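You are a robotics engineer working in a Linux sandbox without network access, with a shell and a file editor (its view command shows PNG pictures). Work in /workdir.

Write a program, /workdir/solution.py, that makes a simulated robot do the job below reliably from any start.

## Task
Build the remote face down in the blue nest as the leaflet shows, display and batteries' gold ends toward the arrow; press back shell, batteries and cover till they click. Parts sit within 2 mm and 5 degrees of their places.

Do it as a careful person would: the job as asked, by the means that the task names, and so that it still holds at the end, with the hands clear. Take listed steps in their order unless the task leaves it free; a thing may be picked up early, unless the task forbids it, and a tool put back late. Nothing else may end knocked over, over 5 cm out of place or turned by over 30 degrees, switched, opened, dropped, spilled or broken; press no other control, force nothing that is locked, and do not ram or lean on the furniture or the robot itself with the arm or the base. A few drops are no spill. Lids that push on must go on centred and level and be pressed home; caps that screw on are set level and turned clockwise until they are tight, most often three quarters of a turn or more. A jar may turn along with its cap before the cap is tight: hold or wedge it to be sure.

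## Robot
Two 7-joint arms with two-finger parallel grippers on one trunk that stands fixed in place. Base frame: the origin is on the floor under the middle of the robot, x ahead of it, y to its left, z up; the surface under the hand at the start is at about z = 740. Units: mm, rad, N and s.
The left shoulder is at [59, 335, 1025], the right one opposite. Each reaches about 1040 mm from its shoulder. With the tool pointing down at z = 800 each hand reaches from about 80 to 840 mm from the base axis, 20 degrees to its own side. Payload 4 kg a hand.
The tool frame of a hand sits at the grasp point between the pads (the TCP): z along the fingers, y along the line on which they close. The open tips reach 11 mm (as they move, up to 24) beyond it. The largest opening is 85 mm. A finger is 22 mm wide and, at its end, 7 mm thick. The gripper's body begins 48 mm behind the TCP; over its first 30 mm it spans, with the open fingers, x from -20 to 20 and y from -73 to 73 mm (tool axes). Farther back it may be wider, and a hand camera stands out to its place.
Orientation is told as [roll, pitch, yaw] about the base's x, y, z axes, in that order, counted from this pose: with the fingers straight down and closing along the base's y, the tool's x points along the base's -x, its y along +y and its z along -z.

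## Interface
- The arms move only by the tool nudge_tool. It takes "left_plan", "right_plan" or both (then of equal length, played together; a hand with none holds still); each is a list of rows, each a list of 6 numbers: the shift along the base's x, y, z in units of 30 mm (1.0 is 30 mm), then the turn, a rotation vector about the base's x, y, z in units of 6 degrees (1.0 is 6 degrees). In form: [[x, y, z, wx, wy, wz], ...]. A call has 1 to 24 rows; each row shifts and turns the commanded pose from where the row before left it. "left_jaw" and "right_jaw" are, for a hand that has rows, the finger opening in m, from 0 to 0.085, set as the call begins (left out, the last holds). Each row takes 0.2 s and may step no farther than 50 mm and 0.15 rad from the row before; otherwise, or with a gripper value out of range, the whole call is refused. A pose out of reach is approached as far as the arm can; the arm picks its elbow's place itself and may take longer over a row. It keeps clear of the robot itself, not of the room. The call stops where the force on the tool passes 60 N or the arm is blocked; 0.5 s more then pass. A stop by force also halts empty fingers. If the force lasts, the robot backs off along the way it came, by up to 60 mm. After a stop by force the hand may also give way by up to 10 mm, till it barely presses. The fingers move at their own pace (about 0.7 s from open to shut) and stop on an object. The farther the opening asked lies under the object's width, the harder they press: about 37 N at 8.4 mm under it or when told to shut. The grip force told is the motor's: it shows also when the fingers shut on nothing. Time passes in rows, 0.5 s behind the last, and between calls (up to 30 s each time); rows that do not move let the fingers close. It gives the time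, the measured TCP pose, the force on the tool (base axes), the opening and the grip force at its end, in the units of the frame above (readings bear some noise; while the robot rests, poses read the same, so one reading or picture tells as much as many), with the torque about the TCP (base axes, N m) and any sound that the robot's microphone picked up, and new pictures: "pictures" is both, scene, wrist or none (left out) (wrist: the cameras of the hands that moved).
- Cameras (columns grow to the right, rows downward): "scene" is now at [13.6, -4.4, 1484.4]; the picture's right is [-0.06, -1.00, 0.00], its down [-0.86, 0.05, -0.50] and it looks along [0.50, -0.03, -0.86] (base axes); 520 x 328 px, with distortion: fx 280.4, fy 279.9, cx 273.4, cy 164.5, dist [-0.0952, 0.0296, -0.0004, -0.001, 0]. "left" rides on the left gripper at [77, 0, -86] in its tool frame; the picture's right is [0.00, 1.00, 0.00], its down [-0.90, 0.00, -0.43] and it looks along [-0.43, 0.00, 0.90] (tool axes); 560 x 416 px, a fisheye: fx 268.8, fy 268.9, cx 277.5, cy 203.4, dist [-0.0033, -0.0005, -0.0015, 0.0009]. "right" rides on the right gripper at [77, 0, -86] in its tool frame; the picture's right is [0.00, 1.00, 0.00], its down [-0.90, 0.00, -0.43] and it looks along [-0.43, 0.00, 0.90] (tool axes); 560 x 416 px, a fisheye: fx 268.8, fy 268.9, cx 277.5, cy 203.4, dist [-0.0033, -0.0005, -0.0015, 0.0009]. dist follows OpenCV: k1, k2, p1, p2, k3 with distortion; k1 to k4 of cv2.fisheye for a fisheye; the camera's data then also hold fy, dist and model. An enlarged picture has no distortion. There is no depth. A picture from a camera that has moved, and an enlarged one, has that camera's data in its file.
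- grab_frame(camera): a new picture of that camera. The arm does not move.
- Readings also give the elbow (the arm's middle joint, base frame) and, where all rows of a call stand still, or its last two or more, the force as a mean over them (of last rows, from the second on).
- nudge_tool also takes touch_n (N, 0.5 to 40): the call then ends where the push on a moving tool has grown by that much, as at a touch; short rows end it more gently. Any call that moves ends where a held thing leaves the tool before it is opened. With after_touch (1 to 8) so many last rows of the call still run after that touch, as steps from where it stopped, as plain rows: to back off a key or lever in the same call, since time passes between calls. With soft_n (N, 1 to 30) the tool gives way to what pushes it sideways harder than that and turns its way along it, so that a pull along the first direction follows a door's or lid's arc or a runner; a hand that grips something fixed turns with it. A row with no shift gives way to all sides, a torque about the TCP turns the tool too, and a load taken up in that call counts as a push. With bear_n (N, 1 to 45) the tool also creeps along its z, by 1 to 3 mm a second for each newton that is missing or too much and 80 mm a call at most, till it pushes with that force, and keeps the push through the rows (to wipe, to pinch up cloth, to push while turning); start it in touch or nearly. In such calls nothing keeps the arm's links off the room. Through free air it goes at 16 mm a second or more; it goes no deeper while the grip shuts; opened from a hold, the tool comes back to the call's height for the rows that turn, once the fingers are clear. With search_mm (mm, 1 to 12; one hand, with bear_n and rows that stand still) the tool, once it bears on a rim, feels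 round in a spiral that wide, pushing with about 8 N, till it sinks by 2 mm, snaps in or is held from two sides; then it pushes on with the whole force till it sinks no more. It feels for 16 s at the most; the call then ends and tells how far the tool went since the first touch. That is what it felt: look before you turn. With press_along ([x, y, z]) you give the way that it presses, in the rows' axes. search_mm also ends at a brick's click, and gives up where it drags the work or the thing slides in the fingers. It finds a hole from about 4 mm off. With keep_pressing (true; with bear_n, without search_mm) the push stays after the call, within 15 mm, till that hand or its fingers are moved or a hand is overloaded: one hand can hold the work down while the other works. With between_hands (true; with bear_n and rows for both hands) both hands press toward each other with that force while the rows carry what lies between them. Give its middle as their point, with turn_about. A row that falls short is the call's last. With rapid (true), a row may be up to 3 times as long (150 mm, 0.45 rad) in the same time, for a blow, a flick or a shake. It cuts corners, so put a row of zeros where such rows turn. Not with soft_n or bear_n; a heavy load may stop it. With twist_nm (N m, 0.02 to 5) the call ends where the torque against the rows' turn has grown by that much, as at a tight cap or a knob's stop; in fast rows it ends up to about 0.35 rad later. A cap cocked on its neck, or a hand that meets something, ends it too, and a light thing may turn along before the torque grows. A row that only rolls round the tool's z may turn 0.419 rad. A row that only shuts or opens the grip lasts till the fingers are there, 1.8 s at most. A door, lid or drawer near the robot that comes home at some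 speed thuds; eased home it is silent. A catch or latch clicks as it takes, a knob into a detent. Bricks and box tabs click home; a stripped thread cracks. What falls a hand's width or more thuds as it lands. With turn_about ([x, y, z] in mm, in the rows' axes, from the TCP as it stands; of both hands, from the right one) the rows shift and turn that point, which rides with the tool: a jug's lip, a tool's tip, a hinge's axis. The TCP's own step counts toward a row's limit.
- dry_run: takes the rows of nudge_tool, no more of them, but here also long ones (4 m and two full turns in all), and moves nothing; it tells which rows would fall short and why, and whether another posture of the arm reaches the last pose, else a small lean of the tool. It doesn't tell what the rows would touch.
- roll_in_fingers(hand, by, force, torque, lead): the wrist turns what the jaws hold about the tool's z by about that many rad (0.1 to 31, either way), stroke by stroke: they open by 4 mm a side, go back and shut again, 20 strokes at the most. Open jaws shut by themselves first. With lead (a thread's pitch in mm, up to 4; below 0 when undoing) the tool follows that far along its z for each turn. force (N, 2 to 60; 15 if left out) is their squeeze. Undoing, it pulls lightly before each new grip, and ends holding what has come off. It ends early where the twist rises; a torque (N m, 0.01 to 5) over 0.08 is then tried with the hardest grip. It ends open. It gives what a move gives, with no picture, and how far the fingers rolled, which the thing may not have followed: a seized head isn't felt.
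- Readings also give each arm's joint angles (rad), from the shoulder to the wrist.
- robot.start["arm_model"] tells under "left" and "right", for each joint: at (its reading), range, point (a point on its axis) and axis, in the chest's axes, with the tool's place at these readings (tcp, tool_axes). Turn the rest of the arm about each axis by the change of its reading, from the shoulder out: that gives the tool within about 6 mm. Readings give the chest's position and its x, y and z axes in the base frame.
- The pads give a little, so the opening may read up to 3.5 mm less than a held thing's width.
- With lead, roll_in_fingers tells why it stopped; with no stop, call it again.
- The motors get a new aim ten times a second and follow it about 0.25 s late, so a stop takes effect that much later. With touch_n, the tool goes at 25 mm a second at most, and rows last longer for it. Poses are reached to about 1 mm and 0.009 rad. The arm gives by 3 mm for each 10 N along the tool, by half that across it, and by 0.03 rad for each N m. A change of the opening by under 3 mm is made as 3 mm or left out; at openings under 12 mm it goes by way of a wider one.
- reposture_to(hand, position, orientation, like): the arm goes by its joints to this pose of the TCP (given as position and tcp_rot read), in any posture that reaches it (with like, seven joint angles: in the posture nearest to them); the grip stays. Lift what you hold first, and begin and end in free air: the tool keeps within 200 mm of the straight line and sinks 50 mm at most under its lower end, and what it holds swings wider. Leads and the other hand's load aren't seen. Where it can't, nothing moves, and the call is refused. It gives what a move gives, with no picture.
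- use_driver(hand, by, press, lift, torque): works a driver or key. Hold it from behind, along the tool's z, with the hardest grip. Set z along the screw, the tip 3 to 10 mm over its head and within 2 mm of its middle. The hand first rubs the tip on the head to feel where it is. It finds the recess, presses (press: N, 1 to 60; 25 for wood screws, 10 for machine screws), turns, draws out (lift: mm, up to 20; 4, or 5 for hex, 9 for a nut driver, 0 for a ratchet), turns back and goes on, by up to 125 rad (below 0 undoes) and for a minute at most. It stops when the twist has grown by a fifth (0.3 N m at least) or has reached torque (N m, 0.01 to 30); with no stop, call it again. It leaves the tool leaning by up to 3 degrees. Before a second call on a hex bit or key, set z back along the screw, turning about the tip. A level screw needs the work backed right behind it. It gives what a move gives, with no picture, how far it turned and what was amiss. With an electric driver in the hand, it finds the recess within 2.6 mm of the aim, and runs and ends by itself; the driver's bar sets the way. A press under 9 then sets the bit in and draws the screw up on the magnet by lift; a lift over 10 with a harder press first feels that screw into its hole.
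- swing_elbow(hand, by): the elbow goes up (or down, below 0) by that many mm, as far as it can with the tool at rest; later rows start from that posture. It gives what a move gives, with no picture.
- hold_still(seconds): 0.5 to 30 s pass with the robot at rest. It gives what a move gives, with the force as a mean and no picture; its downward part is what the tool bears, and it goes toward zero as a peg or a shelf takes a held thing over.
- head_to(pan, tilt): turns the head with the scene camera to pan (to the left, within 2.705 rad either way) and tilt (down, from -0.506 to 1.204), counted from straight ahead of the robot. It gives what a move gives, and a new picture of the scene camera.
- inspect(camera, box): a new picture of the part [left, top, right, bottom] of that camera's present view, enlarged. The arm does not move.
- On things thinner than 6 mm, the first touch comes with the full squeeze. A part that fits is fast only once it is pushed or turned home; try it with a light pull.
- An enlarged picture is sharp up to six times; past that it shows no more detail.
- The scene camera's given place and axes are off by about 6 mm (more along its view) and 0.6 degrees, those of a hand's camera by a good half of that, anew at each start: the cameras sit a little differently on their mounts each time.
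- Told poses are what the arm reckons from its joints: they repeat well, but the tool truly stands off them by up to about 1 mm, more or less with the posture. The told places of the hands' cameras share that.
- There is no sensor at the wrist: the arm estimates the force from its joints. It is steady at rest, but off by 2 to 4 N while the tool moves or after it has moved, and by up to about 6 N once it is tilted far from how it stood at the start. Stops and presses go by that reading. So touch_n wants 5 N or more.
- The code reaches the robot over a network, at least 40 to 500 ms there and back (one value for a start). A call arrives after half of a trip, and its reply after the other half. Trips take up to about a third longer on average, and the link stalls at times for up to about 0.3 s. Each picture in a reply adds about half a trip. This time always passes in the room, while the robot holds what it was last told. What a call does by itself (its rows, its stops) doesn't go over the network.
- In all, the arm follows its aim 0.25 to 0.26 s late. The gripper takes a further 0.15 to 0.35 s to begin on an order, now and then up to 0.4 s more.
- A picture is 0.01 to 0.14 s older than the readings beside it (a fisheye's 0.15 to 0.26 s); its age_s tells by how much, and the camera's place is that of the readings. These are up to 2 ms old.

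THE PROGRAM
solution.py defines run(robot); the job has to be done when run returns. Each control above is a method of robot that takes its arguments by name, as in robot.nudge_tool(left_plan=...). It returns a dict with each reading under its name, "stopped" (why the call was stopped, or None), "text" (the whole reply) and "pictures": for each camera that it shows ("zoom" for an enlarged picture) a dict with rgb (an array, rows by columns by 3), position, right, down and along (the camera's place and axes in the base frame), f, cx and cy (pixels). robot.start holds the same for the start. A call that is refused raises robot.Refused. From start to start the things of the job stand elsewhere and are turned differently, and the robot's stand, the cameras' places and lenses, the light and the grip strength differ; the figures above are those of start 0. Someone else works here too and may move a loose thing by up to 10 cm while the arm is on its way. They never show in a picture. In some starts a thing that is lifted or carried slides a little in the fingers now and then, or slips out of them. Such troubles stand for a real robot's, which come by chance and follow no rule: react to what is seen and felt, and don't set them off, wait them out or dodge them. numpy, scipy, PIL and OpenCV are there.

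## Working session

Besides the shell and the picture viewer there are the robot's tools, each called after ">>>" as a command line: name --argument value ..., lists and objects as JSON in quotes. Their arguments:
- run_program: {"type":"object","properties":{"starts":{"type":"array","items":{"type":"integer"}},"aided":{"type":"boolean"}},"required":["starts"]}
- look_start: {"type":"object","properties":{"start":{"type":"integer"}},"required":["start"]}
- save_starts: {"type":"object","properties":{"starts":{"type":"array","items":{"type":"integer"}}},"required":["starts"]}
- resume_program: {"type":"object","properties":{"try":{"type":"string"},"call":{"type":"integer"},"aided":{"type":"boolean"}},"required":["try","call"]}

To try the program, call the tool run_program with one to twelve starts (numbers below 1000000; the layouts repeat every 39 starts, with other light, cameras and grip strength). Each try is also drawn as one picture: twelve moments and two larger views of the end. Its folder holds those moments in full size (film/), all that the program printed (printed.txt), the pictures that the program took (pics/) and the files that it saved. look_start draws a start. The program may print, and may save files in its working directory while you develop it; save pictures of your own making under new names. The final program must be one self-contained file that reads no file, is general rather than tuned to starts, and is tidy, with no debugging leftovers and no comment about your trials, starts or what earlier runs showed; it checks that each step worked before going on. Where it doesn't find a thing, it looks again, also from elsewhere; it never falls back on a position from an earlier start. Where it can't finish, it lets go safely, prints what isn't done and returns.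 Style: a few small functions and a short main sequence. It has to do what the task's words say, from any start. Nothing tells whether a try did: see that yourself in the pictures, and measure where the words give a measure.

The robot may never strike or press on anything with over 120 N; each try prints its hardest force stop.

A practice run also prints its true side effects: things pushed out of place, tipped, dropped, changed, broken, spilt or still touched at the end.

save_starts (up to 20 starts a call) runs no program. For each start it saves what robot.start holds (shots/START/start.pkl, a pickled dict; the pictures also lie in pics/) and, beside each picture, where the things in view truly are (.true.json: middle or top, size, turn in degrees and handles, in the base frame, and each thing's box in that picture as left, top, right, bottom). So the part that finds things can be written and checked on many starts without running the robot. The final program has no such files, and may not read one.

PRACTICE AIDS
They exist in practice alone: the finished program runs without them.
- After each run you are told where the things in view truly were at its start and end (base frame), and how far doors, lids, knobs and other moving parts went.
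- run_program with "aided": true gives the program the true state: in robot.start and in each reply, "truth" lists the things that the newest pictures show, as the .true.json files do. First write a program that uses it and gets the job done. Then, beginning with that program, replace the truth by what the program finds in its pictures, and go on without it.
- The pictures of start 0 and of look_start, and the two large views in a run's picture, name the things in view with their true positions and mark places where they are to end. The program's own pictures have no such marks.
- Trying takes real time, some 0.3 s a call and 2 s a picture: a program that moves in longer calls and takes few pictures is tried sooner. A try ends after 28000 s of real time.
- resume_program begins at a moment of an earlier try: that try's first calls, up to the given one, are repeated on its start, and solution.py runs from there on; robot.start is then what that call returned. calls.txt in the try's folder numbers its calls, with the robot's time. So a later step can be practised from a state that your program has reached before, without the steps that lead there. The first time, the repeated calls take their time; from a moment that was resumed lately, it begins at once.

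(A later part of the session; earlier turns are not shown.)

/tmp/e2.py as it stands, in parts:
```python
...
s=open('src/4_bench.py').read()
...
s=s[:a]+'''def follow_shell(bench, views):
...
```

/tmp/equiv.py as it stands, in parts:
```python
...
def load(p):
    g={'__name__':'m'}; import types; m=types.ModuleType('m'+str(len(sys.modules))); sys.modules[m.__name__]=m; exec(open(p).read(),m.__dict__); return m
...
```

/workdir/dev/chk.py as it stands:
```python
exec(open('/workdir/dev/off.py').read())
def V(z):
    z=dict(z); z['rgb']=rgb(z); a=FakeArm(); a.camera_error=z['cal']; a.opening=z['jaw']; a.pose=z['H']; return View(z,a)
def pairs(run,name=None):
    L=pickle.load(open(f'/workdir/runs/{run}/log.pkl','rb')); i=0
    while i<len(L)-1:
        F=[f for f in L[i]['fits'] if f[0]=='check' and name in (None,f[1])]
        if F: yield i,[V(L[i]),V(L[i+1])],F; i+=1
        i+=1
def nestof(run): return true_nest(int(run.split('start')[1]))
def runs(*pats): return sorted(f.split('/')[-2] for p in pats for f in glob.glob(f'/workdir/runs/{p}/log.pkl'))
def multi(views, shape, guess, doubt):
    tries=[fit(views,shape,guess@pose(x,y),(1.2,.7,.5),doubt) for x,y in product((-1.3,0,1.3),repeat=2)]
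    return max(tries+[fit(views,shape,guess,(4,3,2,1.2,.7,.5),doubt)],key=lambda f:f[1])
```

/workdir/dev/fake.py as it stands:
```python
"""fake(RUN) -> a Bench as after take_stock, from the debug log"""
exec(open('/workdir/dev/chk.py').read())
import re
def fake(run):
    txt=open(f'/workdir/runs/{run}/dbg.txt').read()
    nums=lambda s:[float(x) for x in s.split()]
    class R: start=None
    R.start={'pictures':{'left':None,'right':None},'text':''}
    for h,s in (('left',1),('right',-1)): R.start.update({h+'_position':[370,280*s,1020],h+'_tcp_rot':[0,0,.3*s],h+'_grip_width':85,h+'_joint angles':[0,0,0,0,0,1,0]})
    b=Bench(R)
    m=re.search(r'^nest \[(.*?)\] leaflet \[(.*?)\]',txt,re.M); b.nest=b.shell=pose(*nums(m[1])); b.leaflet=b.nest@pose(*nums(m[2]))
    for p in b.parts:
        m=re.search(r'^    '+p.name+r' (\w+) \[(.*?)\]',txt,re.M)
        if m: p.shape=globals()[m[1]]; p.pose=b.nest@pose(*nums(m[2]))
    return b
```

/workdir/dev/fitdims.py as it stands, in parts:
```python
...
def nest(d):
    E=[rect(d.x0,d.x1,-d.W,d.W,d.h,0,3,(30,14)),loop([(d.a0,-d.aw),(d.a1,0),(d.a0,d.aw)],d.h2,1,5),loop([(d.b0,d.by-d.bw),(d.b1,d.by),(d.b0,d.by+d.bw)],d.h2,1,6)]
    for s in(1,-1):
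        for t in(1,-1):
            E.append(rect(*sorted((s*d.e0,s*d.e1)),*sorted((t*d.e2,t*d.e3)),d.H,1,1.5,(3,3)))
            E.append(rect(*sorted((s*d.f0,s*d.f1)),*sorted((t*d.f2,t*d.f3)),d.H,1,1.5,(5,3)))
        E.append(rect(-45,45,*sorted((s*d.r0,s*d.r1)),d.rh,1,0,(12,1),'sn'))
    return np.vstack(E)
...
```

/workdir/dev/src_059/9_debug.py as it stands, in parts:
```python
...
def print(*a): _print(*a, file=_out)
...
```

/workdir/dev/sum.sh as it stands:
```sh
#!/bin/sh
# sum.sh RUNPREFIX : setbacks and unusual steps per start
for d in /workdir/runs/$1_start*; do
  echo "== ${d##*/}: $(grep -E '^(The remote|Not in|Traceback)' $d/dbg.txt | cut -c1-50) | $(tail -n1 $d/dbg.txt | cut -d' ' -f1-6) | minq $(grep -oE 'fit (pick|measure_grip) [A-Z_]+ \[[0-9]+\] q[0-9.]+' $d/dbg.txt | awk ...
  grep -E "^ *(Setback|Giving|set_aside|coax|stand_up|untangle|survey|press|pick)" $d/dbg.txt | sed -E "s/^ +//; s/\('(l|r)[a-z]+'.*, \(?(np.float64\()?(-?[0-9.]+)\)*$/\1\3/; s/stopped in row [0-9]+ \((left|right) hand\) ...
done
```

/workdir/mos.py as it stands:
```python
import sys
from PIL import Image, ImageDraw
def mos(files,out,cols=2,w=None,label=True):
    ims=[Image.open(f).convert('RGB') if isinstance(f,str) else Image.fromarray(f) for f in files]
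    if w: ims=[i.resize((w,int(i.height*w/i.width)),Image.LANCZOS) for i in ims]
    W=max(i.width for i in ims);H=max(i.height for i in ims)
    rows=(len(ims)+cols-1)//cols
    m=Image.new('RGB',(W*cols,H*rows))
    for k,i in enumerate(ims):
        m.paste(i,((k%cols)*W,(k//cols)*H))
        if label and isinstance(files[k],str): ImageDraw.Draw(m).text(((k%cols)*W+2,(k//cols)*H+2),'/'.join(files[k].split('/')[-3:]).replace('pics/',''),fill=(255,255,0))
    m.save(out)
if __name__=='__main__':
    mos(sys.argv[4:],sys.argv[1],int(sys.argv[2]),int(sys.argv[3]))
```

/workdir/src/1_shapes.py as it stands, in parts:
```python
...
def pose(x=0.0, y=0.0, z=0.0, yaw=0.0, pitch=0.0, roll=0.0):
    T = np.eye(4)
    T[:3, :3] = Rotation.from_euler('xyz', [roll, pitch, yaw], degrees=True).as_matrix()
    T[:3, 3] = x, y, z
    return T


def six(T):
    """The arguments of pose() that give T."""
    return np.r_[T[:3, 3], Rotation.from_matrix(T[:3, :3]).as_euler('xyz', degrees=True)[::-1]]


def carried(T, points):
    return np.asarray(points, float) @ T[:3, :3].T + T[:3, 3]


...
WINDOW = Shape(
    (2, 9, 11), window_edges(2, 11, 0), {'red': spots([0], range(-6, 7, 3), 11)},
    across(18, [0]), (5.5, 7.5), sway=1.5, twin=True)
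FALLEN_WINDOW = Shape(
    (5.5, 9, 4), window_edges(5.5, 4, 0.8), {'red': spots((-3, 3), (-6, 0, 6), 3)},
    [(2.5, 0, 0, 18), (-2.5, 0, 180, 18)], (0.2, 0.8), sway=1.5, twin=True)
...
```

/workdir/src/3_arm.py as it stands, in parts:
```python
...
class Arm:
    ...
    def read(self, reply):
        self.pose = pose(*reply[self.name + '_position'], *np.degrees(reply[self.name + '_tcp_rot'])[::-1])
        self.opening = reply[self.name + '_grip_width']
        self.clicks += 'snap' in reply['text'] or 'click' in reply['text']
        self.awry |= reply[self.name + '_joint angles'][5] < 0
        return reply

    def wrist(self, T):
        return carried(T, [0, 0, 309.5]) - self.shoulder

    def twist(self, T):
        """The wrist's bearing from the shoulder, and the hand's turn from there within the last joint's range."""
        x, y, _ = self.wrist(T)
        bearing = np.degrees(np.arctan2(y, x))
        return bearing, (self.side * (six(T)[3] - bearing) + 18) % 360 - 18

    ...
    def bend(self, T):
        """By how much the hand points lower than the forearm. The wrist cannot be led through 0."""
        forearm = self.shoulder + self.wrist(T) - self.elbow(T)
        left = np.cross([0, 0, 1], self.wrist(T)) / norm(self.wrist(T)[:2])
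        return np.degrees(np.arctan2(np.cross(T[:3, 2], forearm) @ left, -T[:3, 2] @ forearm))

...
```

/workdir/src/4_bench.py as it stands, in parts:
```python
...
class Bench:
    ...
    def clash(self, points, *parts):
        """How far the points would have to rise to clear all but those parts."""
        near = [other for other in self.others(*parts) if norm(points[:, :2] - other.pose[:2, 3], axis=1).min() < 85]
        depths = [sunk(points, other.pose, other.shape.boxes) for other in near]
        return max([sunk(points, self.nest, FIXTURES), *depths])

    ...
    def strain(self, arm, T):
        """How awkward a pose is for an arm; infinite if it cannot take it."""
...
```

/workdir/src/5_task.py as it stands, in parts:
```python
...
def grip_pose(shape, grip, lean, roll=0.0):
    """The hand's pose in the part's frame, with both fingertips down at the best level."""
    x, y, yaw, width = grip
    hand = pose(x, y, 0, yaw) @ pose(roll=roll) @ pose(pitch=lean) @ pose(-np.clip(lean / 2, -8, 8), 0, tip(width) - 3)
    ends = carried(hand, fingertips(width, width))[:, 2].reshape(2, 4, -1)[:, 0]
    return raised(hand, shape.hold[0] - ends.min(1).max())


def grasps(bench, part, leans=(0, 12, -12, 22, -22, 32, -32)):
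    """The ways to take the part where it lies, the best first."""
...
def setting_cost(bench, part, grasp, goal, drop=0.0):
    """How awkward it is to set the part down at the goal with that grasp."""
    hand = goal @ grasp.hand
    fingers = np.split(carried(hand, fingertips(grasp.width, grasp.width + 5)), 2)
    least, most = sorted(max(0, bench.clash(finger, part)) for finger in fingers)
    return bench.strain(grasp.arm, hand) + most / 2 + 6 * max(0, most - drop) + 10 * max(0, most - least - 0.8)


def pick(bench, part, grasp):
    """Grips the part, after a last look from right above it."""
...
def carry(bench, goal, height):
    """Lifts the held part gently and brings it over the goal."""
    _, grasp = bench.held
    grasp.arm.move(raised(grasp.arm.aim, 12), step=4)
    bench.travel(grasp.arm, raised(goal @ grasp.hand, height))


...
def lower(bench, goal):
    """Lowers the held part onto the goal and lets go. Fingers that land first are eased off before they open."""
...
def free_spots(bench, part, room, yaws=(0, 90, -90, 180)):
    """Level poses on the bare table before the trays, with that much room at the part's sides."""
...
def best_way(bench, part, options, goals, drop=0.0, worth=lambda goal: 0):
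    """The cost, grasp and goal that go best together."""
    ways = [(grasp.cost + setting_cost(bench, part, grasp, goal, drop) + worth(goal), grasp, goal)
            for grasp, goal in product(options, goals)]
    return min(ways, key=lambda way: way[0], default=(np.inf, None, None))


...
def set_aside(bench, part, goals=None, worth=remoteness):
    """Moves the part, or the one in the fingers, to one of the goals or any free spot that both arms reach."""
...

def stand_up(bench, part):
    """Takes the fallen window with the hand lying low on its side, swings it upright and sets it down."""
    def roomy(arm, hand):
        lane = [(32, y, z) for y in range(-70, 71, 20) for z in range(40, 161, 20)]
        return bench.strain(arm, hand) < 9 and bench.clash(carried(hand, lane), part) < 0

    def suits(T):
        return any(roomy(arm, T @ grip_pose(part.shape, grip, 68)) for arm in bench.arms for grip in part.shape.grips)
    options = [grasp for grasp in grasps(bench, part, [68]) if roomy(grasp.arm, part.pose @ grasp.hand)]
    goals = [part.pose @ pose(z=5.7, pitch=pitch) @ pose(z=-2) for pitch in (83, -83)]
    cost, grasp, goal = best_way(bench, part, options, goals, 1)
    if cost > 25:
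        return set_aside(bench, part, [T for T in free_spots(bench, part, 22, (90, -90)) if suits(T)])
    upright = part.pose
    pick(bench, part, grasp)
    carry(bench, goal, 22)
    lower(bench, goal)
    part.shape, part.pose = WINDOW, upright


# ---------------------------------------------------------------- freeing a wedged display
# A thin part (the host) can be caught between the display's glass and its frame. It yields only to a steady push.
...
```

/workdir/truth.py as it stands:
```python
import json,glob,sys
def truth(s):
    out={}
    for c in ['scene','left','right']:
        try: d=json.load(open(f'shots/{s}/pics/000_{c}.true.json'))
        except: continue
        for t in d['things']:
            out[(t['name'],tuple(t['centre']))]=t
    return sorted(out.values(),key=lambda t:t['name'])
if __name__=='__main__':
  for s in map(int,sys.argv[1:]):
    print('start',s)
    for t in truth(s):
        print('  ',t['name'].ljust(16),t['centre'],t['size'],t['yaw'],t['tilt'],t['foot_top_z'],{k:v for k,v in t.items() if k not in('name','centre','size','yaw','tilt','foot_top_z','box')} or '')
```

```bash
cd /workdir; dev/sum.sh 060 1200
```

```text
== 060_start131: The remote is built. | cpu 88 MB 432 pictures 151 | minq q0.55 measure_grip BATTERY
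set_aside(battery) battery:l-0.1 front:l6.5 untangle(circuit) set_aside(circuit) circuit:l-0.2 set_aside(keypad) keypad:l-0.2 set_aside(circuit) circuit:l-0.1 set_aside(circuit) circuit:l0.1 set_aside(circuit) circuit:l0.0 display:l0.7 keypad:l-0.2 infrared:l2.3 circuit:l0.1 back:l0.2 press(back) first:r0.8 press(first) second:r0.8 press(second) battery:l0.1 press(battery) 

== 060_start133: The remote is built. | cpu 90 MB 431 pictures 211 | minq q0.08 pick FRONT
untangle(front) set_aside(front) front:l0.3 set_aside(front) front:l6.7 set_aside(front) front:l2.4 set_aside(front) front:l1.7 set_aside(keypad) keypad:l-0.1 front:l0.6 <the front shell has moved> front:l2.8 display:l2.9 keypad:l0.0 infrared:l0.6 <the infrared window did not go into its slot> set_aside(infrared) infrared:l0.0 <the infrared window has moved> infrared:l2.2 circuit:l-0.3 infrared:l2.5 <the infrared window did not go into its slot> set_aside(infrared) infrared:l3.7 <the infrared window has moved> infrared:l4.9 infrared:l4.6 back:l0.2 press(back) first:r0.3 press(first) second:r0.4 press(second) battery:r-0.0 press(battery) 

== 060_start140: The remote is built. | cpu 80 MB 430 pictures 142 | minq q0.04 pick BACK
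set_aside(battery) battery:r0.0 front:r0.1 untangle(circuit) set_aside(circuit) circuit:l0.3 set_aside(circuit) circuit:l0.0 set_aside(circuit) circuit:l0.0 display:l0.2 keypad:l1.8 infrared:r-0.3 circuit:l0.1 back:r-0.3 <the back shell has moved> back:r1.3 press(back) first:r0.1 press(first) second:r0.2 press(second) battery:r0.1 press(battery) 

== 060_start149: The remote is built. | cpu 70 MB 428 pictures 143 | minq q0.62 measure_grip BATTERY
untangle(front) set_aside(front) front:l-0.0 set_aside(keypad) keypad:l0.4 set_aside(front) front:l0.4 untangle(front) set_aside(front) front:l1.6 front:l0.0 display:l0.2 keypad:l-0.1 infrared:l0.6 circuit:l-0.1 back:l0.1 press(back) first:r0.6 press(first) second:r0.4 press(second) battery:r0.3 press(battery) 

== 060_start156: Not in place: front shell, display, keypad, infrar | cpu 183 MB 825 pictures 343 | minq q0.06 pick FRONT
untangle(front) set_aside(front) front:l-0.1 set_aside(front) front:r-0.0 set_aside(front) front:r0.5 set_aside(front) front:r4.8 set_aside(front) front:r0.5 set_aside(front) front:r22.0 set_aside(front) front:r0.5 <right !the held thing left the tool> set_aside(front) front:r0.5 set_aside(front) front:l4.0 set_aside(front) front:r0.4 untangle(front) set_aside(front) front:r-0.0 <the front shell has moved> set_aside(front) front:r1.7 <the front shell has moved> set_aside(front) front:r3.1 <the front shell has moved> survey survey <the display was not found> survey survey <the front shell was not found> survey survey <the front shell was not found> survey survey <the front shell was not found> survey survey <the front shell was not found> survey survey <the front shell was not found> survey survey <the front shell was not found> survey survey <the front shell was not found> survey survey <the front shell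 was not found> survey survey <the front shell was not found> Giving up: the display would not come loose 

== 060_start163: The remote is built. | cpu 66 MB 431 pictures 135 | minq q0.53 measure_grip BOARD
untangle(front) set_aside(front) front:l-0.2 set_aside(battery) battery:l-0.1 set_aside(front) front:l-0.0 front:l0.7 set_aside(display) display:l-0.1 display:l0.3 keypad:r2.0 infrared:r16.9 circuit:l-0.4 back:r-0.0 press(back) first:r0.2 press(first) second:r0.3 press(second) battery:l0.0 press(battery) 

== 060_start164: Not in place: infrared window, circuit board, back | cpu 81 MB 431 pictures 113 | minq q0.79 pick WINDOW
front:l-0.2 <left !the held thing left the tool> front:l1.4 untangle(circuit) set_aside(circuit) circuit:l-0.0 set_aside(back) back:r0.1 set_aside(circuit) circuit:r0.1 display:l0.4 keypad:l-0.2 infrared:r0.2 <right !the held thing left the tool> stand_up(infrared) set_aside(infrared) infrared:l4.8 stand_up(infrared) set_aside(infrared) infrared:r0.1 stand_up(infrared) set_aside(infrared) infrared:r0.1 stand_up(infrared) set_aside(infrared) infrared:r5.1 stand_up(infrared) set_aside(infrared) infrared:r0.1 stand_up(infrared) set_aside(infrared) infrared:r0.1 stand_up(infrared) set_aside(infrared) infrared:r0.1 stand_up(infrared) set_aside(infrared) infrared:r1.9 stand_up(infrared) set_aside(infrared) infrared:r0.1 stand_up(infrared) set_aside(infrared) infrared:r0.1 <right !the held thing left the tool> stand_up(infrared) set_aside(infrared) infrared:l2.2 stand_up(infrared) set_aside(infrared) infrared:r2.3 stand_up(infrared) set_aside(infrared) infrared:r2.3 Giving up: the infrared window would not go in 
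```

```bash
cd /workdir && grep -n -v "fit drift\|fit follow_shell" runs/060_start164/dbg.txt | sed -n '/locate infrared/,$p' | cut -c1-190 | head -170
```

```text
163:locate infrared window 
164:      fit check WINDOW [67, 68] q0.96 [  -1.5 -274.5   -5.6  164.7   -3.5    2. ] d [ 0.5 -0.1  2.9 -1.7 -3.4  1.2]
165:      => infrared window WINDOW [  -1.5 -274.5   -5.6  164.7   -3.5    2. ] 
166:pick infrared window ('right', array([-1.4, -0. , 31. ,  0. , 12. ,  0. ]), 18, np.float64(0.2))
167:      fit pick WINDOW [69] q0.79 [  -0.9 -274.8   -5.6  164.8   -3.5    2. ] d [-0.6  0.1 -0.   0.1  0.  -0. ]
168:      mv r t492 [   2.3 -275.2   24.6  165.3    8.4    2.2] miss [-0.3 -0.6  0.1] F [0.2, -2.1, -0.7] w 24.3 0.1   
169:      mv r t494 [   2.3 -275.    25.1  165.3    8.4    2.1] miss  F [0.1, -1.9, -0.9] w 17.9 17.2   
170:insert  
171:      mv r t498 [ 73.6   0.3  58.5 180.   12.1  -0.1] miss [-0.4 -0.1 -0.4] F [-0.7, -1.6, -0.9] w 10.4 0.0 stopped in row 12 (right hand): the held thing left the tool; the commanded po
172:Setback: the right arm did not get through: stopped in row 12 (right hand): the held thing left the tool; the commanded pose is now the measured one
173:locate infrared window 
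176:      fit check WINDOW [70, 71] q0.29 [ 74.9   0.3  -6.6 179.9  -0.    0. ] d [-2.5  0.  -0.6 -0.1 -0.   0. ]
177:      fit check FALLEN_WINDOW [70, 71] q0.86 [105.7 -23.3 -11.5 176.5   0.   -0.6] d [ 0.  -0.1  0.1  0.2  0.  -0.4]
178:      fit check WINDOW [70, 71] q0.52 [100.7 -21.1  -5.4 175.3  -2.9  -0.8] d [ 0.2 -0.3  0.8  0.6 -1.7 -0.7]
179:      fit check WINDOW [70, 71] q0.55 [ 82.9   0.8  28.4 179.3   4.2   0.1] d [ 1.4 -4.3  9.1  0.1  2.  -0.1]
181:      => infrared window FALLEN_WINDOW [106.1 -22.7 -11.3 176.7  -0.   -0.6] 
182:stand_up infrared window 
183:  set_aside infrared window 
184:    pick infrared window ('left', array([ -3.9,   0. ,  25.7, 180. , -12. ,   0. ]), 18, np.float64(4.8))
185:      fit pick FALLEN_WINDOW [72] q0.92 [106.5 -22.5 -11.3 176.8  -0.   -0.6] d [-0.4 -0.2 -0.   0.1 -0.   0. ]
186:      mv l t523 [110.2 -23.   13.2  -3.4 -11.9   0.5] miss [-0.1 -0.   0.2] F [-0.1, 0.7, 3.1] w 24.3 0.1   
187:      mv l t525 [110.  -23.3  13.5  -3.5 -11.9   0.5] miss  F [0.2, 0.7, 1.2] w 17.9 17.1   
188:      mv l t540 [-199.6  -63.7   15.6  -90.1  -11.9   -0.2] miss [ 0.4 -0.1  5.8] F [1.0, 1.3, 2.2] w 17.9 15.8 stopped in row 13 (left hand): the force on the tool changed by as much as
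189:      mv l t543 [-200.6  -63.5   17.   -90.1  -12.    -0.1] miss  F [0.2, 1.0, 1.4] w 22.7 0.0   
190:locate infrared window 
191:      fit check FALLEN_WINDOW [73, 74] q0.90 [-200.9  -60.5  -11.4   89.6    0.6   -0.2] d [-0.5  1.   0.6 -0.4  0.6 -0.2]
192:      => infrared window FALLEN_WINDOW [-200.9  -60.5  -11.4   89.6    0.6   -0.2] 
193:stand_up infrared window 
194:  set_aside infrared window 
195:    pick infrared window ('right', array([ -2.5,  -0. ,  24.6, 180. ,   0. ,   0. ]), 18, np.float64(0.1))
196:      fit pick FALLEN_WINDOW [75] q0.99 [-201.2  -60.5  -11.4   89.6    0.6   -0.2] d [-0.   0.3 -0.   0.   0.   0. ]
197:      mv r t568 [-201.1  -62.9   12.3  -90.1   -0.6    0.2] miss [ 0.3 -0.2  0.5] F [-0.3, -0.2, 1.1] w 24.0 0.0   
198:      mv r t570 [-200.9  -62.7   12.6  -90.1   -0.5    0.4] miss  F [-1.4, -0.5, 2.4] w 17.9 17.1   
199:      mv r t577 [-199.9  -62.5   12.4  -89.6    0.1    0.2] miss [ 0.2 -0.1  3.4] F [-0.2, -0.1, 0.5] w 17.9 17.2 stopped in row 13 (right hand): the force on the tool changed by as much
200:      mv r t578 [-199.9  -62.4   12.4  -90.1    0.1    0.2] miss  F [-0.4, -0.2, -0.1] w 23.2 0.2   
201:locate infrared window 
202:      fit check FALLEN_WINDOW [76, 77] q0.83 [-199.9  -59.9  -11.9   90.    -0.5    0.3] d [ 0.1 -0.   0.1 -0.  -0.5  0.3]
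203:      => infrared window FALLEN_WINDOW [-199.9  -59.9  -11.9   90.    -0.5    0.3] 
204:stand_up infrared window 
205:  set_aside infrared window 
206:    pick infrared window ('right', array([ -2.5,  -0. ,  24.6, 180. ,   0. ,   0. ]), 18, np.float64(0.1))
207:      fit pick FALLEN_WINDOW [78] q0.99 [-199.9  -60.   -11.9   90.    -0.5    0.3] d [-0.1 -0.1 -0.  -0.   0.   0. ]
208:      mv r t594 [-199.6  -62.4   11.8  -90.1    0.4   -0.3] miss [0.2 0.3 0.6] F [-1.1, 0.1, 1.8] w 24.0 0.1   
209:      mv r t596 [-199.5  -62.1   12.1  -90.1    0.5   -0.6] miss  F [-0.2, -0.1, 1.7] w 17.9 17.8   
210:      mv r t603 [-199.7  -61.5   12.1  -90.1    0.2   -0.3] miss [0.2 0.4 3.1] F [-1.9, -1.2, 0.5] w 17.9 17.2 stopped in row 13 (right hand): the force on the tool changed by as much as
211:      mv r t604 [-199.7  -61.5   12.1  -90.1    0.2   -0.3] miss  F [-2.0, -1.2, -0.1] w 23.2 0.0   
212:locate infrared window 
213:      fit check FALLEN_WINDOW [79, 80] q0.77 [-200.7  -60.3  -12.6   89.8    0.    -0.2] d [-0.3  0.7 -0.6 -0.2  0.  -0.2]
214:      => infrared window FALLEN_WINDOW [-200.7  -60.3  -12.6   89.8    0.    -0.2] 
215:stand_up infrared window 
216:  set_aside infrared window 
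217:    pick infrared window ('right', array([ -2.5,  -0. ,  25.1, 180. ,   0. ,   0. ]), 18, np.float64(5.1))
218:      fit pick FALLEN_WINDOW [81] q1.00 [-200.   -60.4  -12.6   89.8    0.    -0.2] d [-0.2 -0.6 -0.  -0.  -0.   0. ]
219:      mv r t621 [-199.5  -62.8   12.   -90.3    0.3    0.4] miss [0.7 0.1 1. ] F [-0.4, -0.7, 2.2] w 24.0 0.3   
220:      mv r t623 [-199.6  -63.1   12.2  -90.3    0.3    0.2] miss  F [-0.1, -0.4, 2.3] w 17.9 17.3   
221:      mv r t630 [-200.1  -62.8   12.2  -89.7    0.2    0.2] miss [-0.1 -0.1  2.4] F [0.4, -1.2, -0.5] w 17.9 17.5 stopped in row 13 (right hand): the force on the tool changed by as much
222:      mv r t632 [-200.   -62.7   12.2  -89.7    0.3    0.2] miss  F [0.6, -1.2, -1.2] w 23.2 0.1   
223:locate infrared window 
224:      fit check FALLEN_WINDOW [82, 83] q0.83 [-200.1  -59.2  -11.6   90.4   -0.3    0.1] d [ 0.8  0.1  0.4  0.4 -0.3  0.1]
225:      => infrared window FALLEN_WINDOW [-200.1  -59.2  -11.6   90.4   -0.3    0.1] 
226:stand_up infrared window 
227:  set_aside infrared window 
228:    pick infrared window ('right', array([ -2.5,  -0. ,  24.6, 180. ,   0. ,   0. ]), 18, np.float64(0.1))
229:      fit pick FALLEN_WINDOW [84] q1.00 [-200.2  -59.2  -11.6   90.4   -0.3    0.1] d [ 0.   0.1 -0.  -0.   0.   0. ]
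230:      mv r t648 [-199.8  -61.6   11.9  -89.7    0.6    0. ] miss [0.4 0.3 0.3] F [-0.1, -0.6, 1.9] w 23.7 0.0   
231:      mv r t650 [-199.6  -61.6   12.2  -89.7    0.6    0. ] miss  F [-0.2, -1.0, 3.4] w 17.9 16.5   
232:      mv r t656 [-199.7  -61.9   12.4  -90.1    0.2    0.2] miss [0.4 0.3 3.6] F [0.4, -1.1, -0.6] w 17.9 17.5 stopped in row 13 (right hand): the force on the tool changed by as much as
233:      mv r t658 [-199.7  -61.9   12.4  -90.1    0.2    0.2] miss  F [0.5, -1.1, -0.9] w 23.2 0.0   
234:locate infrared window 
235:      fit check FALLEN_WINDOW [85, 86] q0.91 [-199.9  -60.   -11.5   89.9    0.1   -0.5] d [-0.  -0.1  0.5 -0.1  0.1 -0.5]
236:      => infrared window FALLEN_WINDOW [-199.9  -60.   -11.5   89.9    0.1   -0.5] 
237:stand_up infrared window 
238:  set_aside infrared window 
239:    pick infrared window ('right', array([ -2.5,   0. ,  24.6, 180. ,   0. ,   0. ]), 18, np.float64(0.1))
240:      fit pick FALLEN_WINDOW [87] q0.98 [-199.7  -59.7  -11.5   89.8    0.1   -0.5] d [ 0.3 -0.2 -0.  -0.1  0.   0. ]
241:      mv r t675 [-199.9  -61.9   12.1  -90.    -0.1    0.6] miss [0.  0.3 0.4] F [-0.5, -0.6, 1.5] w 23.7 0.0   
242:      mv r t677 [-199.8  -61.8   12.4  -90.    -0.1    0.5] miss  F [-0.1, 0.0, 0.8] w 17.9 17.3   
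243:      mv r t683 [-199.6  -61.4   12.3  -90.     0.1    0. ] miss [0.4 0.7 3.4] F [-0.6, -0.6, 0.6] w 17.9 17.4 stopped in row 13 (right hand): the force on the tool changed by as much as
244:      mv r t685 [-199.7  -62.4   12.3  -90.     0.1    0. ] miss  F [-0.4, -0.1, -0.3] w 23.2 0.0   
245:locate infrared window 
246:      fit check FALLEN_WINDOW [88, 89] q0.86 [-199.6  -60.2  -11.9   89.9   -0.6    0.3] d [-0.2 -0.4  0.1 -0.1 -0.6  0.3]
247:      => infrared window FALLEN_WINDOW [-199.6  -60.2  -11.9   89.9   -0.6    0.3] 
248:stand_up infrared window 
249:  set_aside infrared window 
250:    pick infrared window ('right', array([ -2.5,  -0. ,  24.6, 180. ,   0. ,   0. ]), 18, np.float64(0.1))
251:      fit pick FALLEN_WINDOW [90] q0.99 [-199.5  -60.3  -11.9   89.9   -0.6    0.3] d [-0.1 -0.1 -0.  -0.   0.   0. ]
252:      mv r t701 [-199.4  -63.3   11.8  -89.9    0.3   -0.4] miss [ 0.1 -0.3  0.5] F [-0.2, -0.7, 1.2] w 24.0 0.0   
253:      mv r t703 [-198.9  -63.3   12.1  -90.4    0.6    0. ] miss  F [1.2, -0.4, 2.0] w 17.9 17.5   
254:      mv r t709 [-200.1  -62.    12.3  -90.3   -0.2    0.1] miss [0.  0.8 3.3] F [-0.6, -1.9, 0.7] w 17.9 17.2 stopped in row 13 (right hand): the force on the tool changed by as much as
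255:      mv r t711 [-200.1  -62.    12.3  -90.3   -0.2    0.1] miss  F [-0.5, -1.7, 0.0] w 23.2 0.0   
256:locate infrared window 
257:      fit check FALLEN_WINDOW [91, 92] q0.93 [-200.4  -59.8  -12.3   89.7    0.3   -0.4] d [ 0.2  0.4 -0.3 -0.3  0.3 -0.4]
258:      => infrared window FALLEN_WINDOW [-200.4  -59.8  -12.3   89.7    0.3   -0.4] 
259:stand_up infrared window 
260:  set_aside infrared window 
261:    pick infrared window ('right', array([ -2.5,  -0. ,  24.9, 180. ,   0. ,   0. ]), 18, np.float64(1.9))
262:      fit pick FALLEN_WINDOW [93] q0.97 [-200.2  -59.7  -12.3   89.6    0.3   -0.4] d [ 0.  -0.2 -0.  -0.1  0.   0. ]
263:      mv r t728 [-200.3  -62.    11.9  -90.3   -0.6    0.4] miss [0.1 0.1 0.7] F [-1.1, -0.5, 1.5] w 24.0 0.5   
264:      mv r t730 [-200.2  -62.    12.1  -90.4   -0.5    0.2] miss  F [-2.2, 0.5, 2.8] w 17.9 17.3   
265:      mv r t736 [-199.6  -61.8   12.3  -90.    -0.3   -0.3] miss [0.3 0.6 2.9] F [-0.4, -1.9, 5.2] w 17.9 17.1   
266:      mv r t738 [-199.6  -61.9   12.4  -90.    -0.3   -0.4] miss  F [0.3, -1.2, -0.9] w 23.2 0.1   
267:locate infrared window 
268:      fit check FALLEN_WINDOW [94, 95] q0.84 [-199.9  -59.6  -11.7   90.    -0.6    0.3] d [ 0.4 -0.1  0.3 -0.  -0.6  0.3]
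269:      => infrared window FALLEN_WINDOW [-199.9  -59.6  -11.7   90.    -0.6    0.3] 
270:stand_up infrared window 
271:  set_aside infrared window 
272:    pick infrared window ('right', array([ -2.5,   0. ,  24.6, 180. ,   0. ,   0. ]), 18, np.float64(0.1))
273:      fit pick FALLEN_WINDOW [96] q1.00 [-199.9  -59.5  -11.7   90.    -0.6    0.3] d [ 0.1 -0.  -0.  -0.   0.   0. ]
274:      mv r t753 [-199.8  -62.1   12.   -90.     0.8   -0.2] miss [-0.   0.1  0.6] F [0.5, 0.4, 0.8] w 24.3 0.0   
275:      mv r t756 [-199.5  -61.8   12.2  -89.9    0.8   -0.3] miss  F [0.6, 0.0, 2.2] w 17.9 17.4   
276:      mv r t762 [-200.   -61.5   12.1  -90.     0.4   -0.2] miss [0.  0.6 3.1] F [0.5, 0.1, 1.0] w 17.9 17.3 stopped in row 13 (right hand): the force on the tool changed by as much as w
277:      mv r t764 [-199.9  -61.9   12.3  -90.    -0.1   -0.2] miss  F [0.5, 0.3, 0.3] w 23.2 0.0   
278:locate infrared window 
279:      fit check FALLEN_WINDOW [97, 98] q0.75 [-200.5  -59.6  -11.2   90.1    0.2   -0.4] d [ 0.4  0.5  0.8  0.1  0.2 -0.4]
280:      => infrared window FALLEN_WINDOW [-200.5  -59.6  -11.2   90.1    0.2   -0.4] 
281:stand_up infrared window 
282:  set_aside infrared window 
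283:    pick infrared window ('right', array([ -2.5,   0. ,  24.6, 180. ,   0. ,   0. ]), 18, np.float64(0.1))
284:      fit pick FALLEN_WINDOW [99] q1.00 [-200.1  -59.4  -11.2   90.1    0.2   -0.4] d [ 0.2 -0.4 -0.  -0.   0.   0. ]
285:      mv r t780 [-199.8  -61.9   12.   -90.    -0.3    0.5] miss [ 0.6 -0.1  0. ] F [-0.4, 0.2, -0.7] w 23.7 0.0   
286:      mv r t782 [-199.7  -61.8   12.2  -90.    -0.3    0.5] miss  F [-0.6, 0.0, -0.7] w 17.9 17.2   
287:      mv r t785 [-200.1  -62.4   33.1  -90.    -0.1    0.2] miss [-0.   0.1 -0.3] F [0.1, -1.7, -1.7] w 13.6 0.1 stopped in row 6 (right hand): the held thing left the tool; the commande
288:Setback: the right arm did not get through: stopped in row 6 (right hand): the held thing left the tool; the commanded pose is now the measured one
289:locate infrared window 
290:      fit check FALLEN_WINDOW [100, 101] q0.00 [-199.8  -59.9   -6.    90.1    0.     0. ] d [-0.  0.  0.  0.  0.  0.]
291:      fit check FALLEN_WINDOW [104, 105] q1.00 [-170.6   12.1  -11.5  149.5   -0.9    0.6] d [-0.2 -1.   0.3 -0.8 -0.6  1. ]
292:      => infrared window FALLEN_WINDOW [-170.6   12.1  -11.5  149.5   -0.9    0.6] 
293:stand_up infrared window 
294:  set_aside infrared window 
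295:    pick infrared window ('left', array([  3.9,   0. ,  25.7,  -0. , -12. ,  -0. ]), 18, np.float64(2.2))
296:      fit pick FALLEN_WINDOW [106] q0.90 [-171.    12.1  -11.5  149.5   -0.9    0.6] d [ 0.3  0.2 -0.  -0.  -0.  -0. ]
297:      mv l t821 [-173.7   14.2   13.4  149.3  -12.9    0.5] miss [0.2 0.1 1.2] F [0.4, 0.7, 3.9] w 23.7 0.0   
298:      mv l t823 [-172.7   14.4   13.7  149.5  -12.7    0.5] miss  F [1.0, 1.3, 4.6] w 17.9 17.5   
299:      mv l t834 [-200.1  -63.4   13.6  -89.7  -12.1    0.1] miss [-0.1 -0.3  3.4] F [1.2, 0.3, 1.3] w 17.9 16.9 stopped in row 13 (left hand): the force on the tool changed by as much as
300:      mv l t835 [-200.   -63.4   13.6  -89.7  -12.1    0.1] miss  F [1.4, 0.0, 0.7] w 23.2 0.1   
301:locate infrared window 
302:      fit check FALLEN_WINDOW [107, 108] q0.87 [-200.2  -60.6  -12.2  -90.3   -0.5    0.2] d [ 0.6 -0.2 -0.2 -0.3 -0.5  0.2]
303:      => infrared window FALLEN_WINDOW [-200.2  -60.6  -12.2  -90.3   -0.5    0.2] 
304:stand_up infrared window 
305:  set_aside infrared window 
306:    pick infrared window ('right', array([  3.9,   0. ,  25.7,   0. , -12. ,  -0. ]), 18, np.float64(2.3))
307:      fit pick FALLEN_WINDOW [109] q0.98 [-200.7  -61.2  -12.2  -90.2   -0.5    0.2] d [ 0.6 -0.5 -0.   0.1  0.  -0. ]
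308:      mv r t861 [-201.   -64.9   13.5  -90.2  -12.6    0.1] miss [-0.1  0.   2. ] F [-2.2, -0.7, 5.2] w 24.3 0.3   
309:      mv r t863 [-201.2  -64.3   13.9  -90.1  -12.5   -0. ] miss  F [-1.6, -0.8, 4.5] w 17.9 17.6   
310:      mv r t870 [-199.7  -63.2   13.8  -90.   -12.2   -0.3] miss [0.2 0.1 2.8] F [-1.2, -1.0, 0.5] w 17.9 17.5 stopped in row 13 (right hand): the force on the tool changed by as much as
311:      mv r t871 [-199.7  -63.2   13.8  -90.   -12.2   -0.3] miss  F [-1.1, -1.0, -0.2] w 23.2 0.1   
312:locate infrared window 
313:      fit check FALLEN_WINDOW [110, 111] q0.78 [-200.2  -59.2  -11.9  -90.5    0.3   -0.1] d [-0.8 -0.2  0.1 -0.5  0.3 -0.1]
314:      => infrared window FALLEN_WINDOW [-200.2  -59.2  -11.9  -90.5    0.3   -0.1] 
315:stand_up infrared window 
316:  set_aside infrared window 
317:    pick infrared window ('right', array([  3.9,   0. ,  25.7,   0. , -12. ,  -0. ]), 18, np.float64(2.3))
318:      fit pick FALLEN_WINDOW [112] q0.98 [-200.   -59.1  -11.9  -90.5    0.3   -0.1] d [-0.   0.2 -0.  -0.  -0.  -0. ]
319:      mv r t887 [-200.2  -63.2   13.5  -90.3  -11.8   -0.1] miss [-0.2 -0.   1.8] F [-1.5, -0.7, 4.3] w 24.0 0.1   
320:      mv r t889 [-199.9  -62.5   13.8  -90.7  -11.7    0. ] miss  F [-1.4, -0.6, 4.5] w 17.9 17.6   
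321:      mv r t897 [-200.1  -63.3   13.9  -90.3  -12.1    0.1] miss [-0.  -0.1  3.1] F [-0.9, -1.7, 0.2] w 17.9 16.7 stopped in row 13 (right hand): the force on the tool changed by as much
322:      mv r t898 [-200.1  -63.3   13.9  -90.3  -12.1    0.1] miss  F [-0.8, -1.6, -0.3] w 23.2 0.1   
323:Giving up: the infrared window would not go in
324:Not in place: infrared window, circuit board, back shell, first battery, second battery, battery cover
325:cpu 81 MB 431 pictures 113 done ['front shell', 'display', 'keypad']
```

```bash
cd /workdir && cat dev/off.py | head -30; cat >> dev/fake.py <<'EOF'
def at_end(run):
    b=fake(run); s=pickle.load(open(f'/workdir/runs/{run}/state.pkl','rb'))
    b.nest=b.shell=s['nest']; b.leaflet=s['leaflet']
    for p,(n,T) in zip(b.parts,s['parts']): p.shape,p.pose=globals()[n],T
    return b
EOF
cat > /tmp/su.py <<'EOF'
exec(open('/workdir/dev/fake.py').read())
b=at_end('060_start164'); part=b.parts[3]
print(six(part.pose), [(p.name,six(p.pose).round()) for p in b.parts])
def roomy(arm, hand):
    lane = [(32, y, z) for y in range(-70, 71, 20) for z in range(40, 161, 20)]
    return b.strain(arm, hand) , b.clash(carried(hand, lane), part)
for T in (part.pose, pose(425,0,740,90)):
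  part.pose=T
  for g in grasps(b,part,[68]):
    print(g.arm.name,six(g.hand).round(1),g.cost,roomy(g.arm,part.pose@g.hand))
    for pitch in (83,-83):
        goal=part.pose @ pose(z=5.7, pitch=pitch) @ pose(z=-2)
        print('   ',pitch,six(goal@g.hand).round(),setting_cost(b,part,g,goal,1),b.strain(g.arm,goal@g.hand), norm(g.arm.wrist(goal@g.hand)), g.arm.twist(goal@g.hand), g.arm.bend(goal@g.hand))
  for arm in b.arms:
    for grip in part.shape.grips: 
        H=T@grip_pose(part.shape,grip,68); print('suits',arm.name,grip,six(H).round(),roomy(arm,H),norm(arm.wrist(H)),arm.twist(H),arm.bend(H))
EOF
python /tmp/su.py
```

```text
"""offline helpers: load the real source without the task, and logged pictures as Views"""
import sys, glob, pickle, time
sys.path.insert(0,'/workdir')
for f in ('1_shapes','2_vision','3_arm','4_bench','5_task'): exec(open(f'/workdir/src/{f}.py').read())
from truth import truth
from mos import mos
np.set_printoptions(suppress=True,linewidth=200,precision=2)
MOUNT=pose(-77,0,86); MOUNT[:3,:3]=np.array([[0,1,0],[.9026,0,.4305],[.4305,0,-.9026]]).T
class FakeArm:
    def __init__(s): s.mount=MOUNT; s.camera_error=np.eye(4); s.opening=85
def rgb(z): return z['rgb'] if z['rgb'].ndim==3 else cv2.imdecode(z['rgb'],1)
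def views(path,arms=None,keep=lambda z:True):
    arms=arms or {'left':FakeArm(),'right':FakeArm()}; V=[]
    for z in pickle.load(open(path,'rb')):
        if not keep(z): continue
        a=arms.get(z.get('hand'))
        if a: a.opening=z.get('jaw',85); a.pose=camera_pose(z)@inv(MOUNT)
        z['rgb']=rgb(z)
        if 'cal' in z and a: a.pose=z['H']; a.camera_error=z['cal']
        v=View(z,a); v.z=z; V.append(v)
    return V,arms
def true_nest(s):
    b1=max([t for t in truth(s%39) if t['name']=='small battery'],key=lambda t:t['centre'][1])
    return pose(b1['centre'][0]+48,b1['centre'][1]+215.7,752)
def draw(v,items,reach=None):
    im=np.clip(v.rgb*(235/np.percentile(v.rgb,99.5)),0,255).astype(np.uint8).copy()
    for shape,T in items:
        P=carried(T,outline(shape,T,v.camera[:3,3])[0])
        for u in v.pixels(P[v.shows(P)]): cv2.circle(im,(int(u[0]*16),int(u[1]*16)),12,(255,0,0),-1,cv2.LINE_AA,4)
    return im
[424.68   0.   740.   -90.     0.     0.  ] [('front shell', array([625.,  60., 752.,  -0.,   0.,  -0.])), ('display', array([670.,  60., 752.,   0.,  -1.,   0.])), ('keypad', array([612.,  60., 751.,  -0.,   0.,  -0.])), ('infrared window', array([425.,   0., 740., -90.,   0.,   0.])), ('circuit board', array([508., -44., 739., -90.,  -0.,   0.])), ('back shell', array([ 355., -105.,  740.,    0.,    0.,    0.])), ('first battery', array([ 576., -231.,  757.,   -0.,    0.,    0.])), ('second battery', array([ 576., -156.,  757.,    0.,    1.,   -0.])), ('battery cover', array([ 787., -266.,  741.,  163.,   -5.,    0.]))]
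left [-19.3   0.   18.4 180.   68.    0. ] 15.456494590097897 (np.float64(5.118439034542343), np.float64(-3.727503772841146))
    83 [425. -14. 767.  90. -15.   0.] inf inf 560.7728719089911 (np.float64(-49.30420389502413), np.float64(139.30420389502416)) 57.137642839021225
    -83 [425.  19. 729. -90.  29. 180.] inf inf 693.3335407792896 (np.float64(-23.860781989354194), np.float64(293.8607819893542)) -151.9704692820361
right [19.3  0.  18.4  0.  68.   0. ] 17.087078327664617 (np.float64(6.749022772109063), np.float64(5.580364358840644))
    83 [425. -19. 729.  90.  29. 180.] inf inf 693.3335407792896 (np.float64(23.86078198935419), np.float64(293.8607819893542)) -151.97046928203613
    -83 [425.  14. 767. -90. -15.  -0.] 0.26393398250917405 0.26393398250917405 560.7728719089911 (np.float64(49.30420389502414), np.float64(139.30420389502413)) 57.13764283902121
suits left (2.5, 0, 0, 18) [425. -19. 758. -90.  68.  -0.] (inf, np.float64(5.580364358840644)) 748.7079746239492 (np.float64(-60.18218205272282), np.float64(330.18218205272285)) nan
suits left (-2.5, 0, 180, 18) [425.  19. 758.  90.  68.   0.] (np.float64(5.118439034542343), np.float64(-3.727503772841146)) 395.27812771516244 (np.float64(-3.7180366510500313), np.float64(93.71803665105006)) -4.8316748073788425
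suits right (2.5, 0, 0, 18) [425. -19. 758. -90.  68.  -0.] (np.float64(6.749022772109063), np.float64(5.580364358840644)) 395.27812771516255 (np.float64(3.718036651050031), np.float64(93.71803665105003)) -4.831674807378807
suits right (-2.5, 0, 180, 18) [425.  19. 758.  90.  68.   0.] (inf, np.float64(-3.727503772841146)) 748.7079746239492 (np.float64(60.18218205272282), np.float64(330.1821820527228)) nan
left [19.3  0.  18.4  0.  68.   0. ] 15.456494590097897 (np.float64(5.118439034542343), np.float64(-3.727503772841146))
    83 [ 425.   19.  729.  -90.   29. -180.] inf inf 693.5037469772178 (np.float64(-23.84199327344403), np.float64(293.841993273444)) -151.9136093918916
    -83 [425. -14. 767.  90. -15.   0.] inf inf 560.9832993690202 (np.float64(-49.27908669411086), np.float64(139.27908669411084)) 57.164070010686565
right [-19.3   0.   18.4 180.   68.    0. ] 17.085852002913366 (np.float64(6.747796447357812), np.float64(5.580364358840644))
    83 [425.  14. 767. -90. -15.   0.] 0.26393398250917405 0.26393398250917405 560.9832993690202 (np.float64(49.27908669411086), np.float64(139.27908669411084)) 57.164070010686565
    -83 [425. -19. 729.  90.  29. 180.] inf inf 693.5037469772177 (np.float64(23.841993273444036), np.float64(293.841993273444)) -151.91360939189167
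suits left (2.5, 0, 0, 18) [425.  19. 758.  90.  68.   0.] (np.float64(5.118439034542343), np.float64(-3.727503772841146)) 395.57660010660186 (np.float64(-3.714750609475519), np.float64(93.71475060947552)) -4.800127364769578
suits left (-2.5, 0, 180, 18) [425. -19. 758. -90.  68.  -0.] (inf, np.float64(5.580364358840644)) 748.865595128652 (np.float64(-60.1602598364071), np.float64(330.1602598364071)) nan
suits right (2.5, 0, 0, 18) [425.  19. 758.  90.  68.   0.] (inf, np.float64(-3.727503772841146)) 748.8655951286521 (np.float64(60.160259836407086), np.float64(330.1602598364071)) nan
suits right (-2.5, 0, 180, 18) [425. -19. 758. -90.  68.  -0.] (np.float64(6.747796447357812), np.float64(5.580364358840644)) 395.5766001066017 (np.float64(3.7147506094755203), np.float64(93.71475060947552)) -4.800127364769634<string>:76: RuntimeWarning: invalid value encountered in sqrt
```

```bash
cd /workdir && cat > /tmp/e.py <<'EOF'
exec(open('dev/ed.py').read())
s=open('src/5_task.py').read()
a=s.index('def stand_up('); b=s.index('# ---------------------------------------------------------------- freeing')
s=s[:a]+'''def best_swing(bench, part):
    """The cost, grasp and goal with which the fallen window is best stood up where it lies."""
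    def roomy(grasp):
        hand, lane = part.pose @ grasp.hand, list(product([32], range(-70, 71, 20), range(40, 161, 20)))
        return bench.strain(grasp.arm, hand) < 9 and bench.clash(carried(hand, lane), part) < 0
    goals = [part.pose @ pose(z=5.7, pitch=pitch) @ pose(z=-2) for pitch in (83, -83)]
    return best_way(bench, part, filter(roomy, grasps(bench, part, [68])), goals, 1)


def stand_up(bench, part):
    """Takes the fallen window with the hand lying low on its side, swings it upright and sets it down."""
    cost, grasp, goal = best_swing(bench, part)
    if cost > 25:
        part.failed.clear()
        goals = [T for T in free_spots(bench, part, 22, (90, -90)) if best_swing(bench, replace(part, pose=T))[0] < 19]
        return set_aside(bench, part, goals)
    upright = part.pose
    pick(bench, part, grasp)
    carry(bench, goal, 22)
    lower(bench, goal)
    part.shape, part.pose = WINDOW, upright


'''+s[b:]
open('src/5_task.py','w').write(s)
EOF
python /tmp/e.py; cat > /tmp/su.py <<'EOF'
exec(open('/workdir/dev/fake.py').read())
import warnings; warnings.simplefilter('ignore')
for run in runs('060_*','059_*'):
  for f in (fake,at_end):
    b=f(run); part=b.parts[3]; part.shape=FALLEN_WINDOW
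    if any(p.pose is None for p in b.parts): continue
    t=time.time()
    sp=free_spots(b, part, 22, (90, -90)); good=[T for T in sp if best_swing(b, replace(part, pose=T))[0] < 19]
    rob=[np.mean([best_swing(b,replace(part,pose=T@pose(x,y,0,a)))[0]<25 for x,y,a in product((-3,3),(-3,3),(-3,3))]) for T in sorted(good,key=remoteness)[:1]]
    print(run,f.__name__,b.nest[:2,3].round(),len(sp),len(good),[six(T)[[0,1,3]].round() for T in sorted(good,key=remoteness)[:2]],rob,round(time.time()-t,1))
EOF
python /tmp/su.py
```

```text
059_start108 fake [624.  61.] 156 30 [array([494.,  70.,  90.]), array([494.,  70., -90.])] [np.float64(1.0)] 0.8
059_start108 at_end [624.  61.] 228 50 [array([424.,   0.,  90.]), array([424.,   0., -90.])] [np.float64(1.0)] 0.9
059_start52 fake [675.  60.] 174 48 [array([405.,   0.,  90.]), array([405.,   0., -90.])] [np.float64(1.0)] 0.8
059_start52 at_end [675.  60.] 228 72 [array([440.,   0.,  90.]), array([440.,   0., -90.])] [np.float64(1.0)] 1.1
059_start54 fake [675.  10.] 162 34 [array([440., -35.,  90.]), array([440., -35., -90.])] [np.float64(1.0)] 0.7
059_start54 at_end [675.  10.] 228 70 [array([440.,   0.,  90.]), array([440.,   0., -90.])] [np.float64(1.0)] 1.0
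059_start56 fake [625. -40.] 200 40 [array([425.,   0.,  90.]), array([425.,   0., -90.])] [np.float64(1.0)] 0.8
059_start56 at_end [625. -40.] 228 46 [array([425.,   0.,  90.]), array([425.,   0., -90.])] [np.float64(1.0)] 0.9
059_start57 fake [675. 110.] 196 74 [array([440.,  35.,  90.]), array([440.,  35., -90.])] [np.float64(1.0)] 0.9
059_start57 at_end [675. 110.] 228 90 [array([440.,  35.,  90.]), array([440.,  35., -90.])] [np.float64(1.0)] 1.0
059_start58 fake [675.  10.] 186 40 [array([405.,   0.,  90.]), array([405.,   0., -90.])] [np.float64(0.5)] 0.7
059_start58 at_end [675.  10.] 228 66 [array([440.,   0.,  90.]), array([440.,   0., -90.])] [np.float64(1.0)] 1.0
059_start59 fake [725.  60.] 178 86 [array([455.,   0.,  90.]), array([455.,   0., -90.])] [np.float64(1.0)] 1.1
059_start59 at_end [725.  60.] 228 116 [array([455.,   0.,  90.]), array([455.,   0., -90.])] [np.float64(1.0)] 1.2
060_start131 fake [724. 110.] 134 44 [array([454.,  70.,  90.]), array([454.,  70., -90.])] [np.float64(1.0)] 0.7
060_start131 at_end [724. 110.] 228 118 [array([454.,  35.,  90.]), array([454.,  35., -90.])] [np.float64(1.0)] 1.3
060_start133 fake [625. 111.] 200 50 [array([425.,  35.,  90.]), array([425.,  35., -90.])] [np.float64(1.0)] 0.8
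060_start133 at_end [625. 111.] 228 60 [array([425.,  35.,  90.]), array([425.,  35., -90.])] [np.float64(1.0)] 0.9
060_start140 fake [625. -41.] 192 36 [array([390.,   0.,  90.]), array([390.,   0., -90.])] [np.float64(1.0)] 0.7
060_start140 at_end [625. -41.] 228 54 [array([425.,   0.,  90.]), array([425.,   0., -90.])] [np.float64(1.0)] 0.9
060_start149 fake [675. 110.] 162 54 [array([440.,  35.,  90.]), array([440.,  35., -90.])] [np.float64(1.0)] 0.7
060_start149 at_end [675. 110.] 228 86 [array([440.,  35.,  90.]), array([440.,  35., -90.])] [np.float64(1.0)] 1.0
060_start156 fake [675.  60.] 204 54 [array([440.,   0.,  90.]), array([440.,   0., -90.])] [np.float64(1.0)] 0.8
060_start163 fake [625.  61.] 166 24 [array([425.,   0.,  90.]), array([425.,   0., -90.])] [np.float64(1.0)] 0.6
060_start163 at_end [625.  61.] 228 44 [array([425.,   0.,  90.]), array([425.,   0., -90.])] [np.float64(1.0)] 0.9
060_start164 fake [625.  60.] 196 18 [array([425.,  35.,  90.]), array([425.,  35., -90.])] [np.float64(1.0)] 0.7
060_start164 at_end [625.  60.] 180 34 [array([425.,  35.,  90.]), array([425.,  35., -90.])] [np.float64(1.0)] 0.7
```

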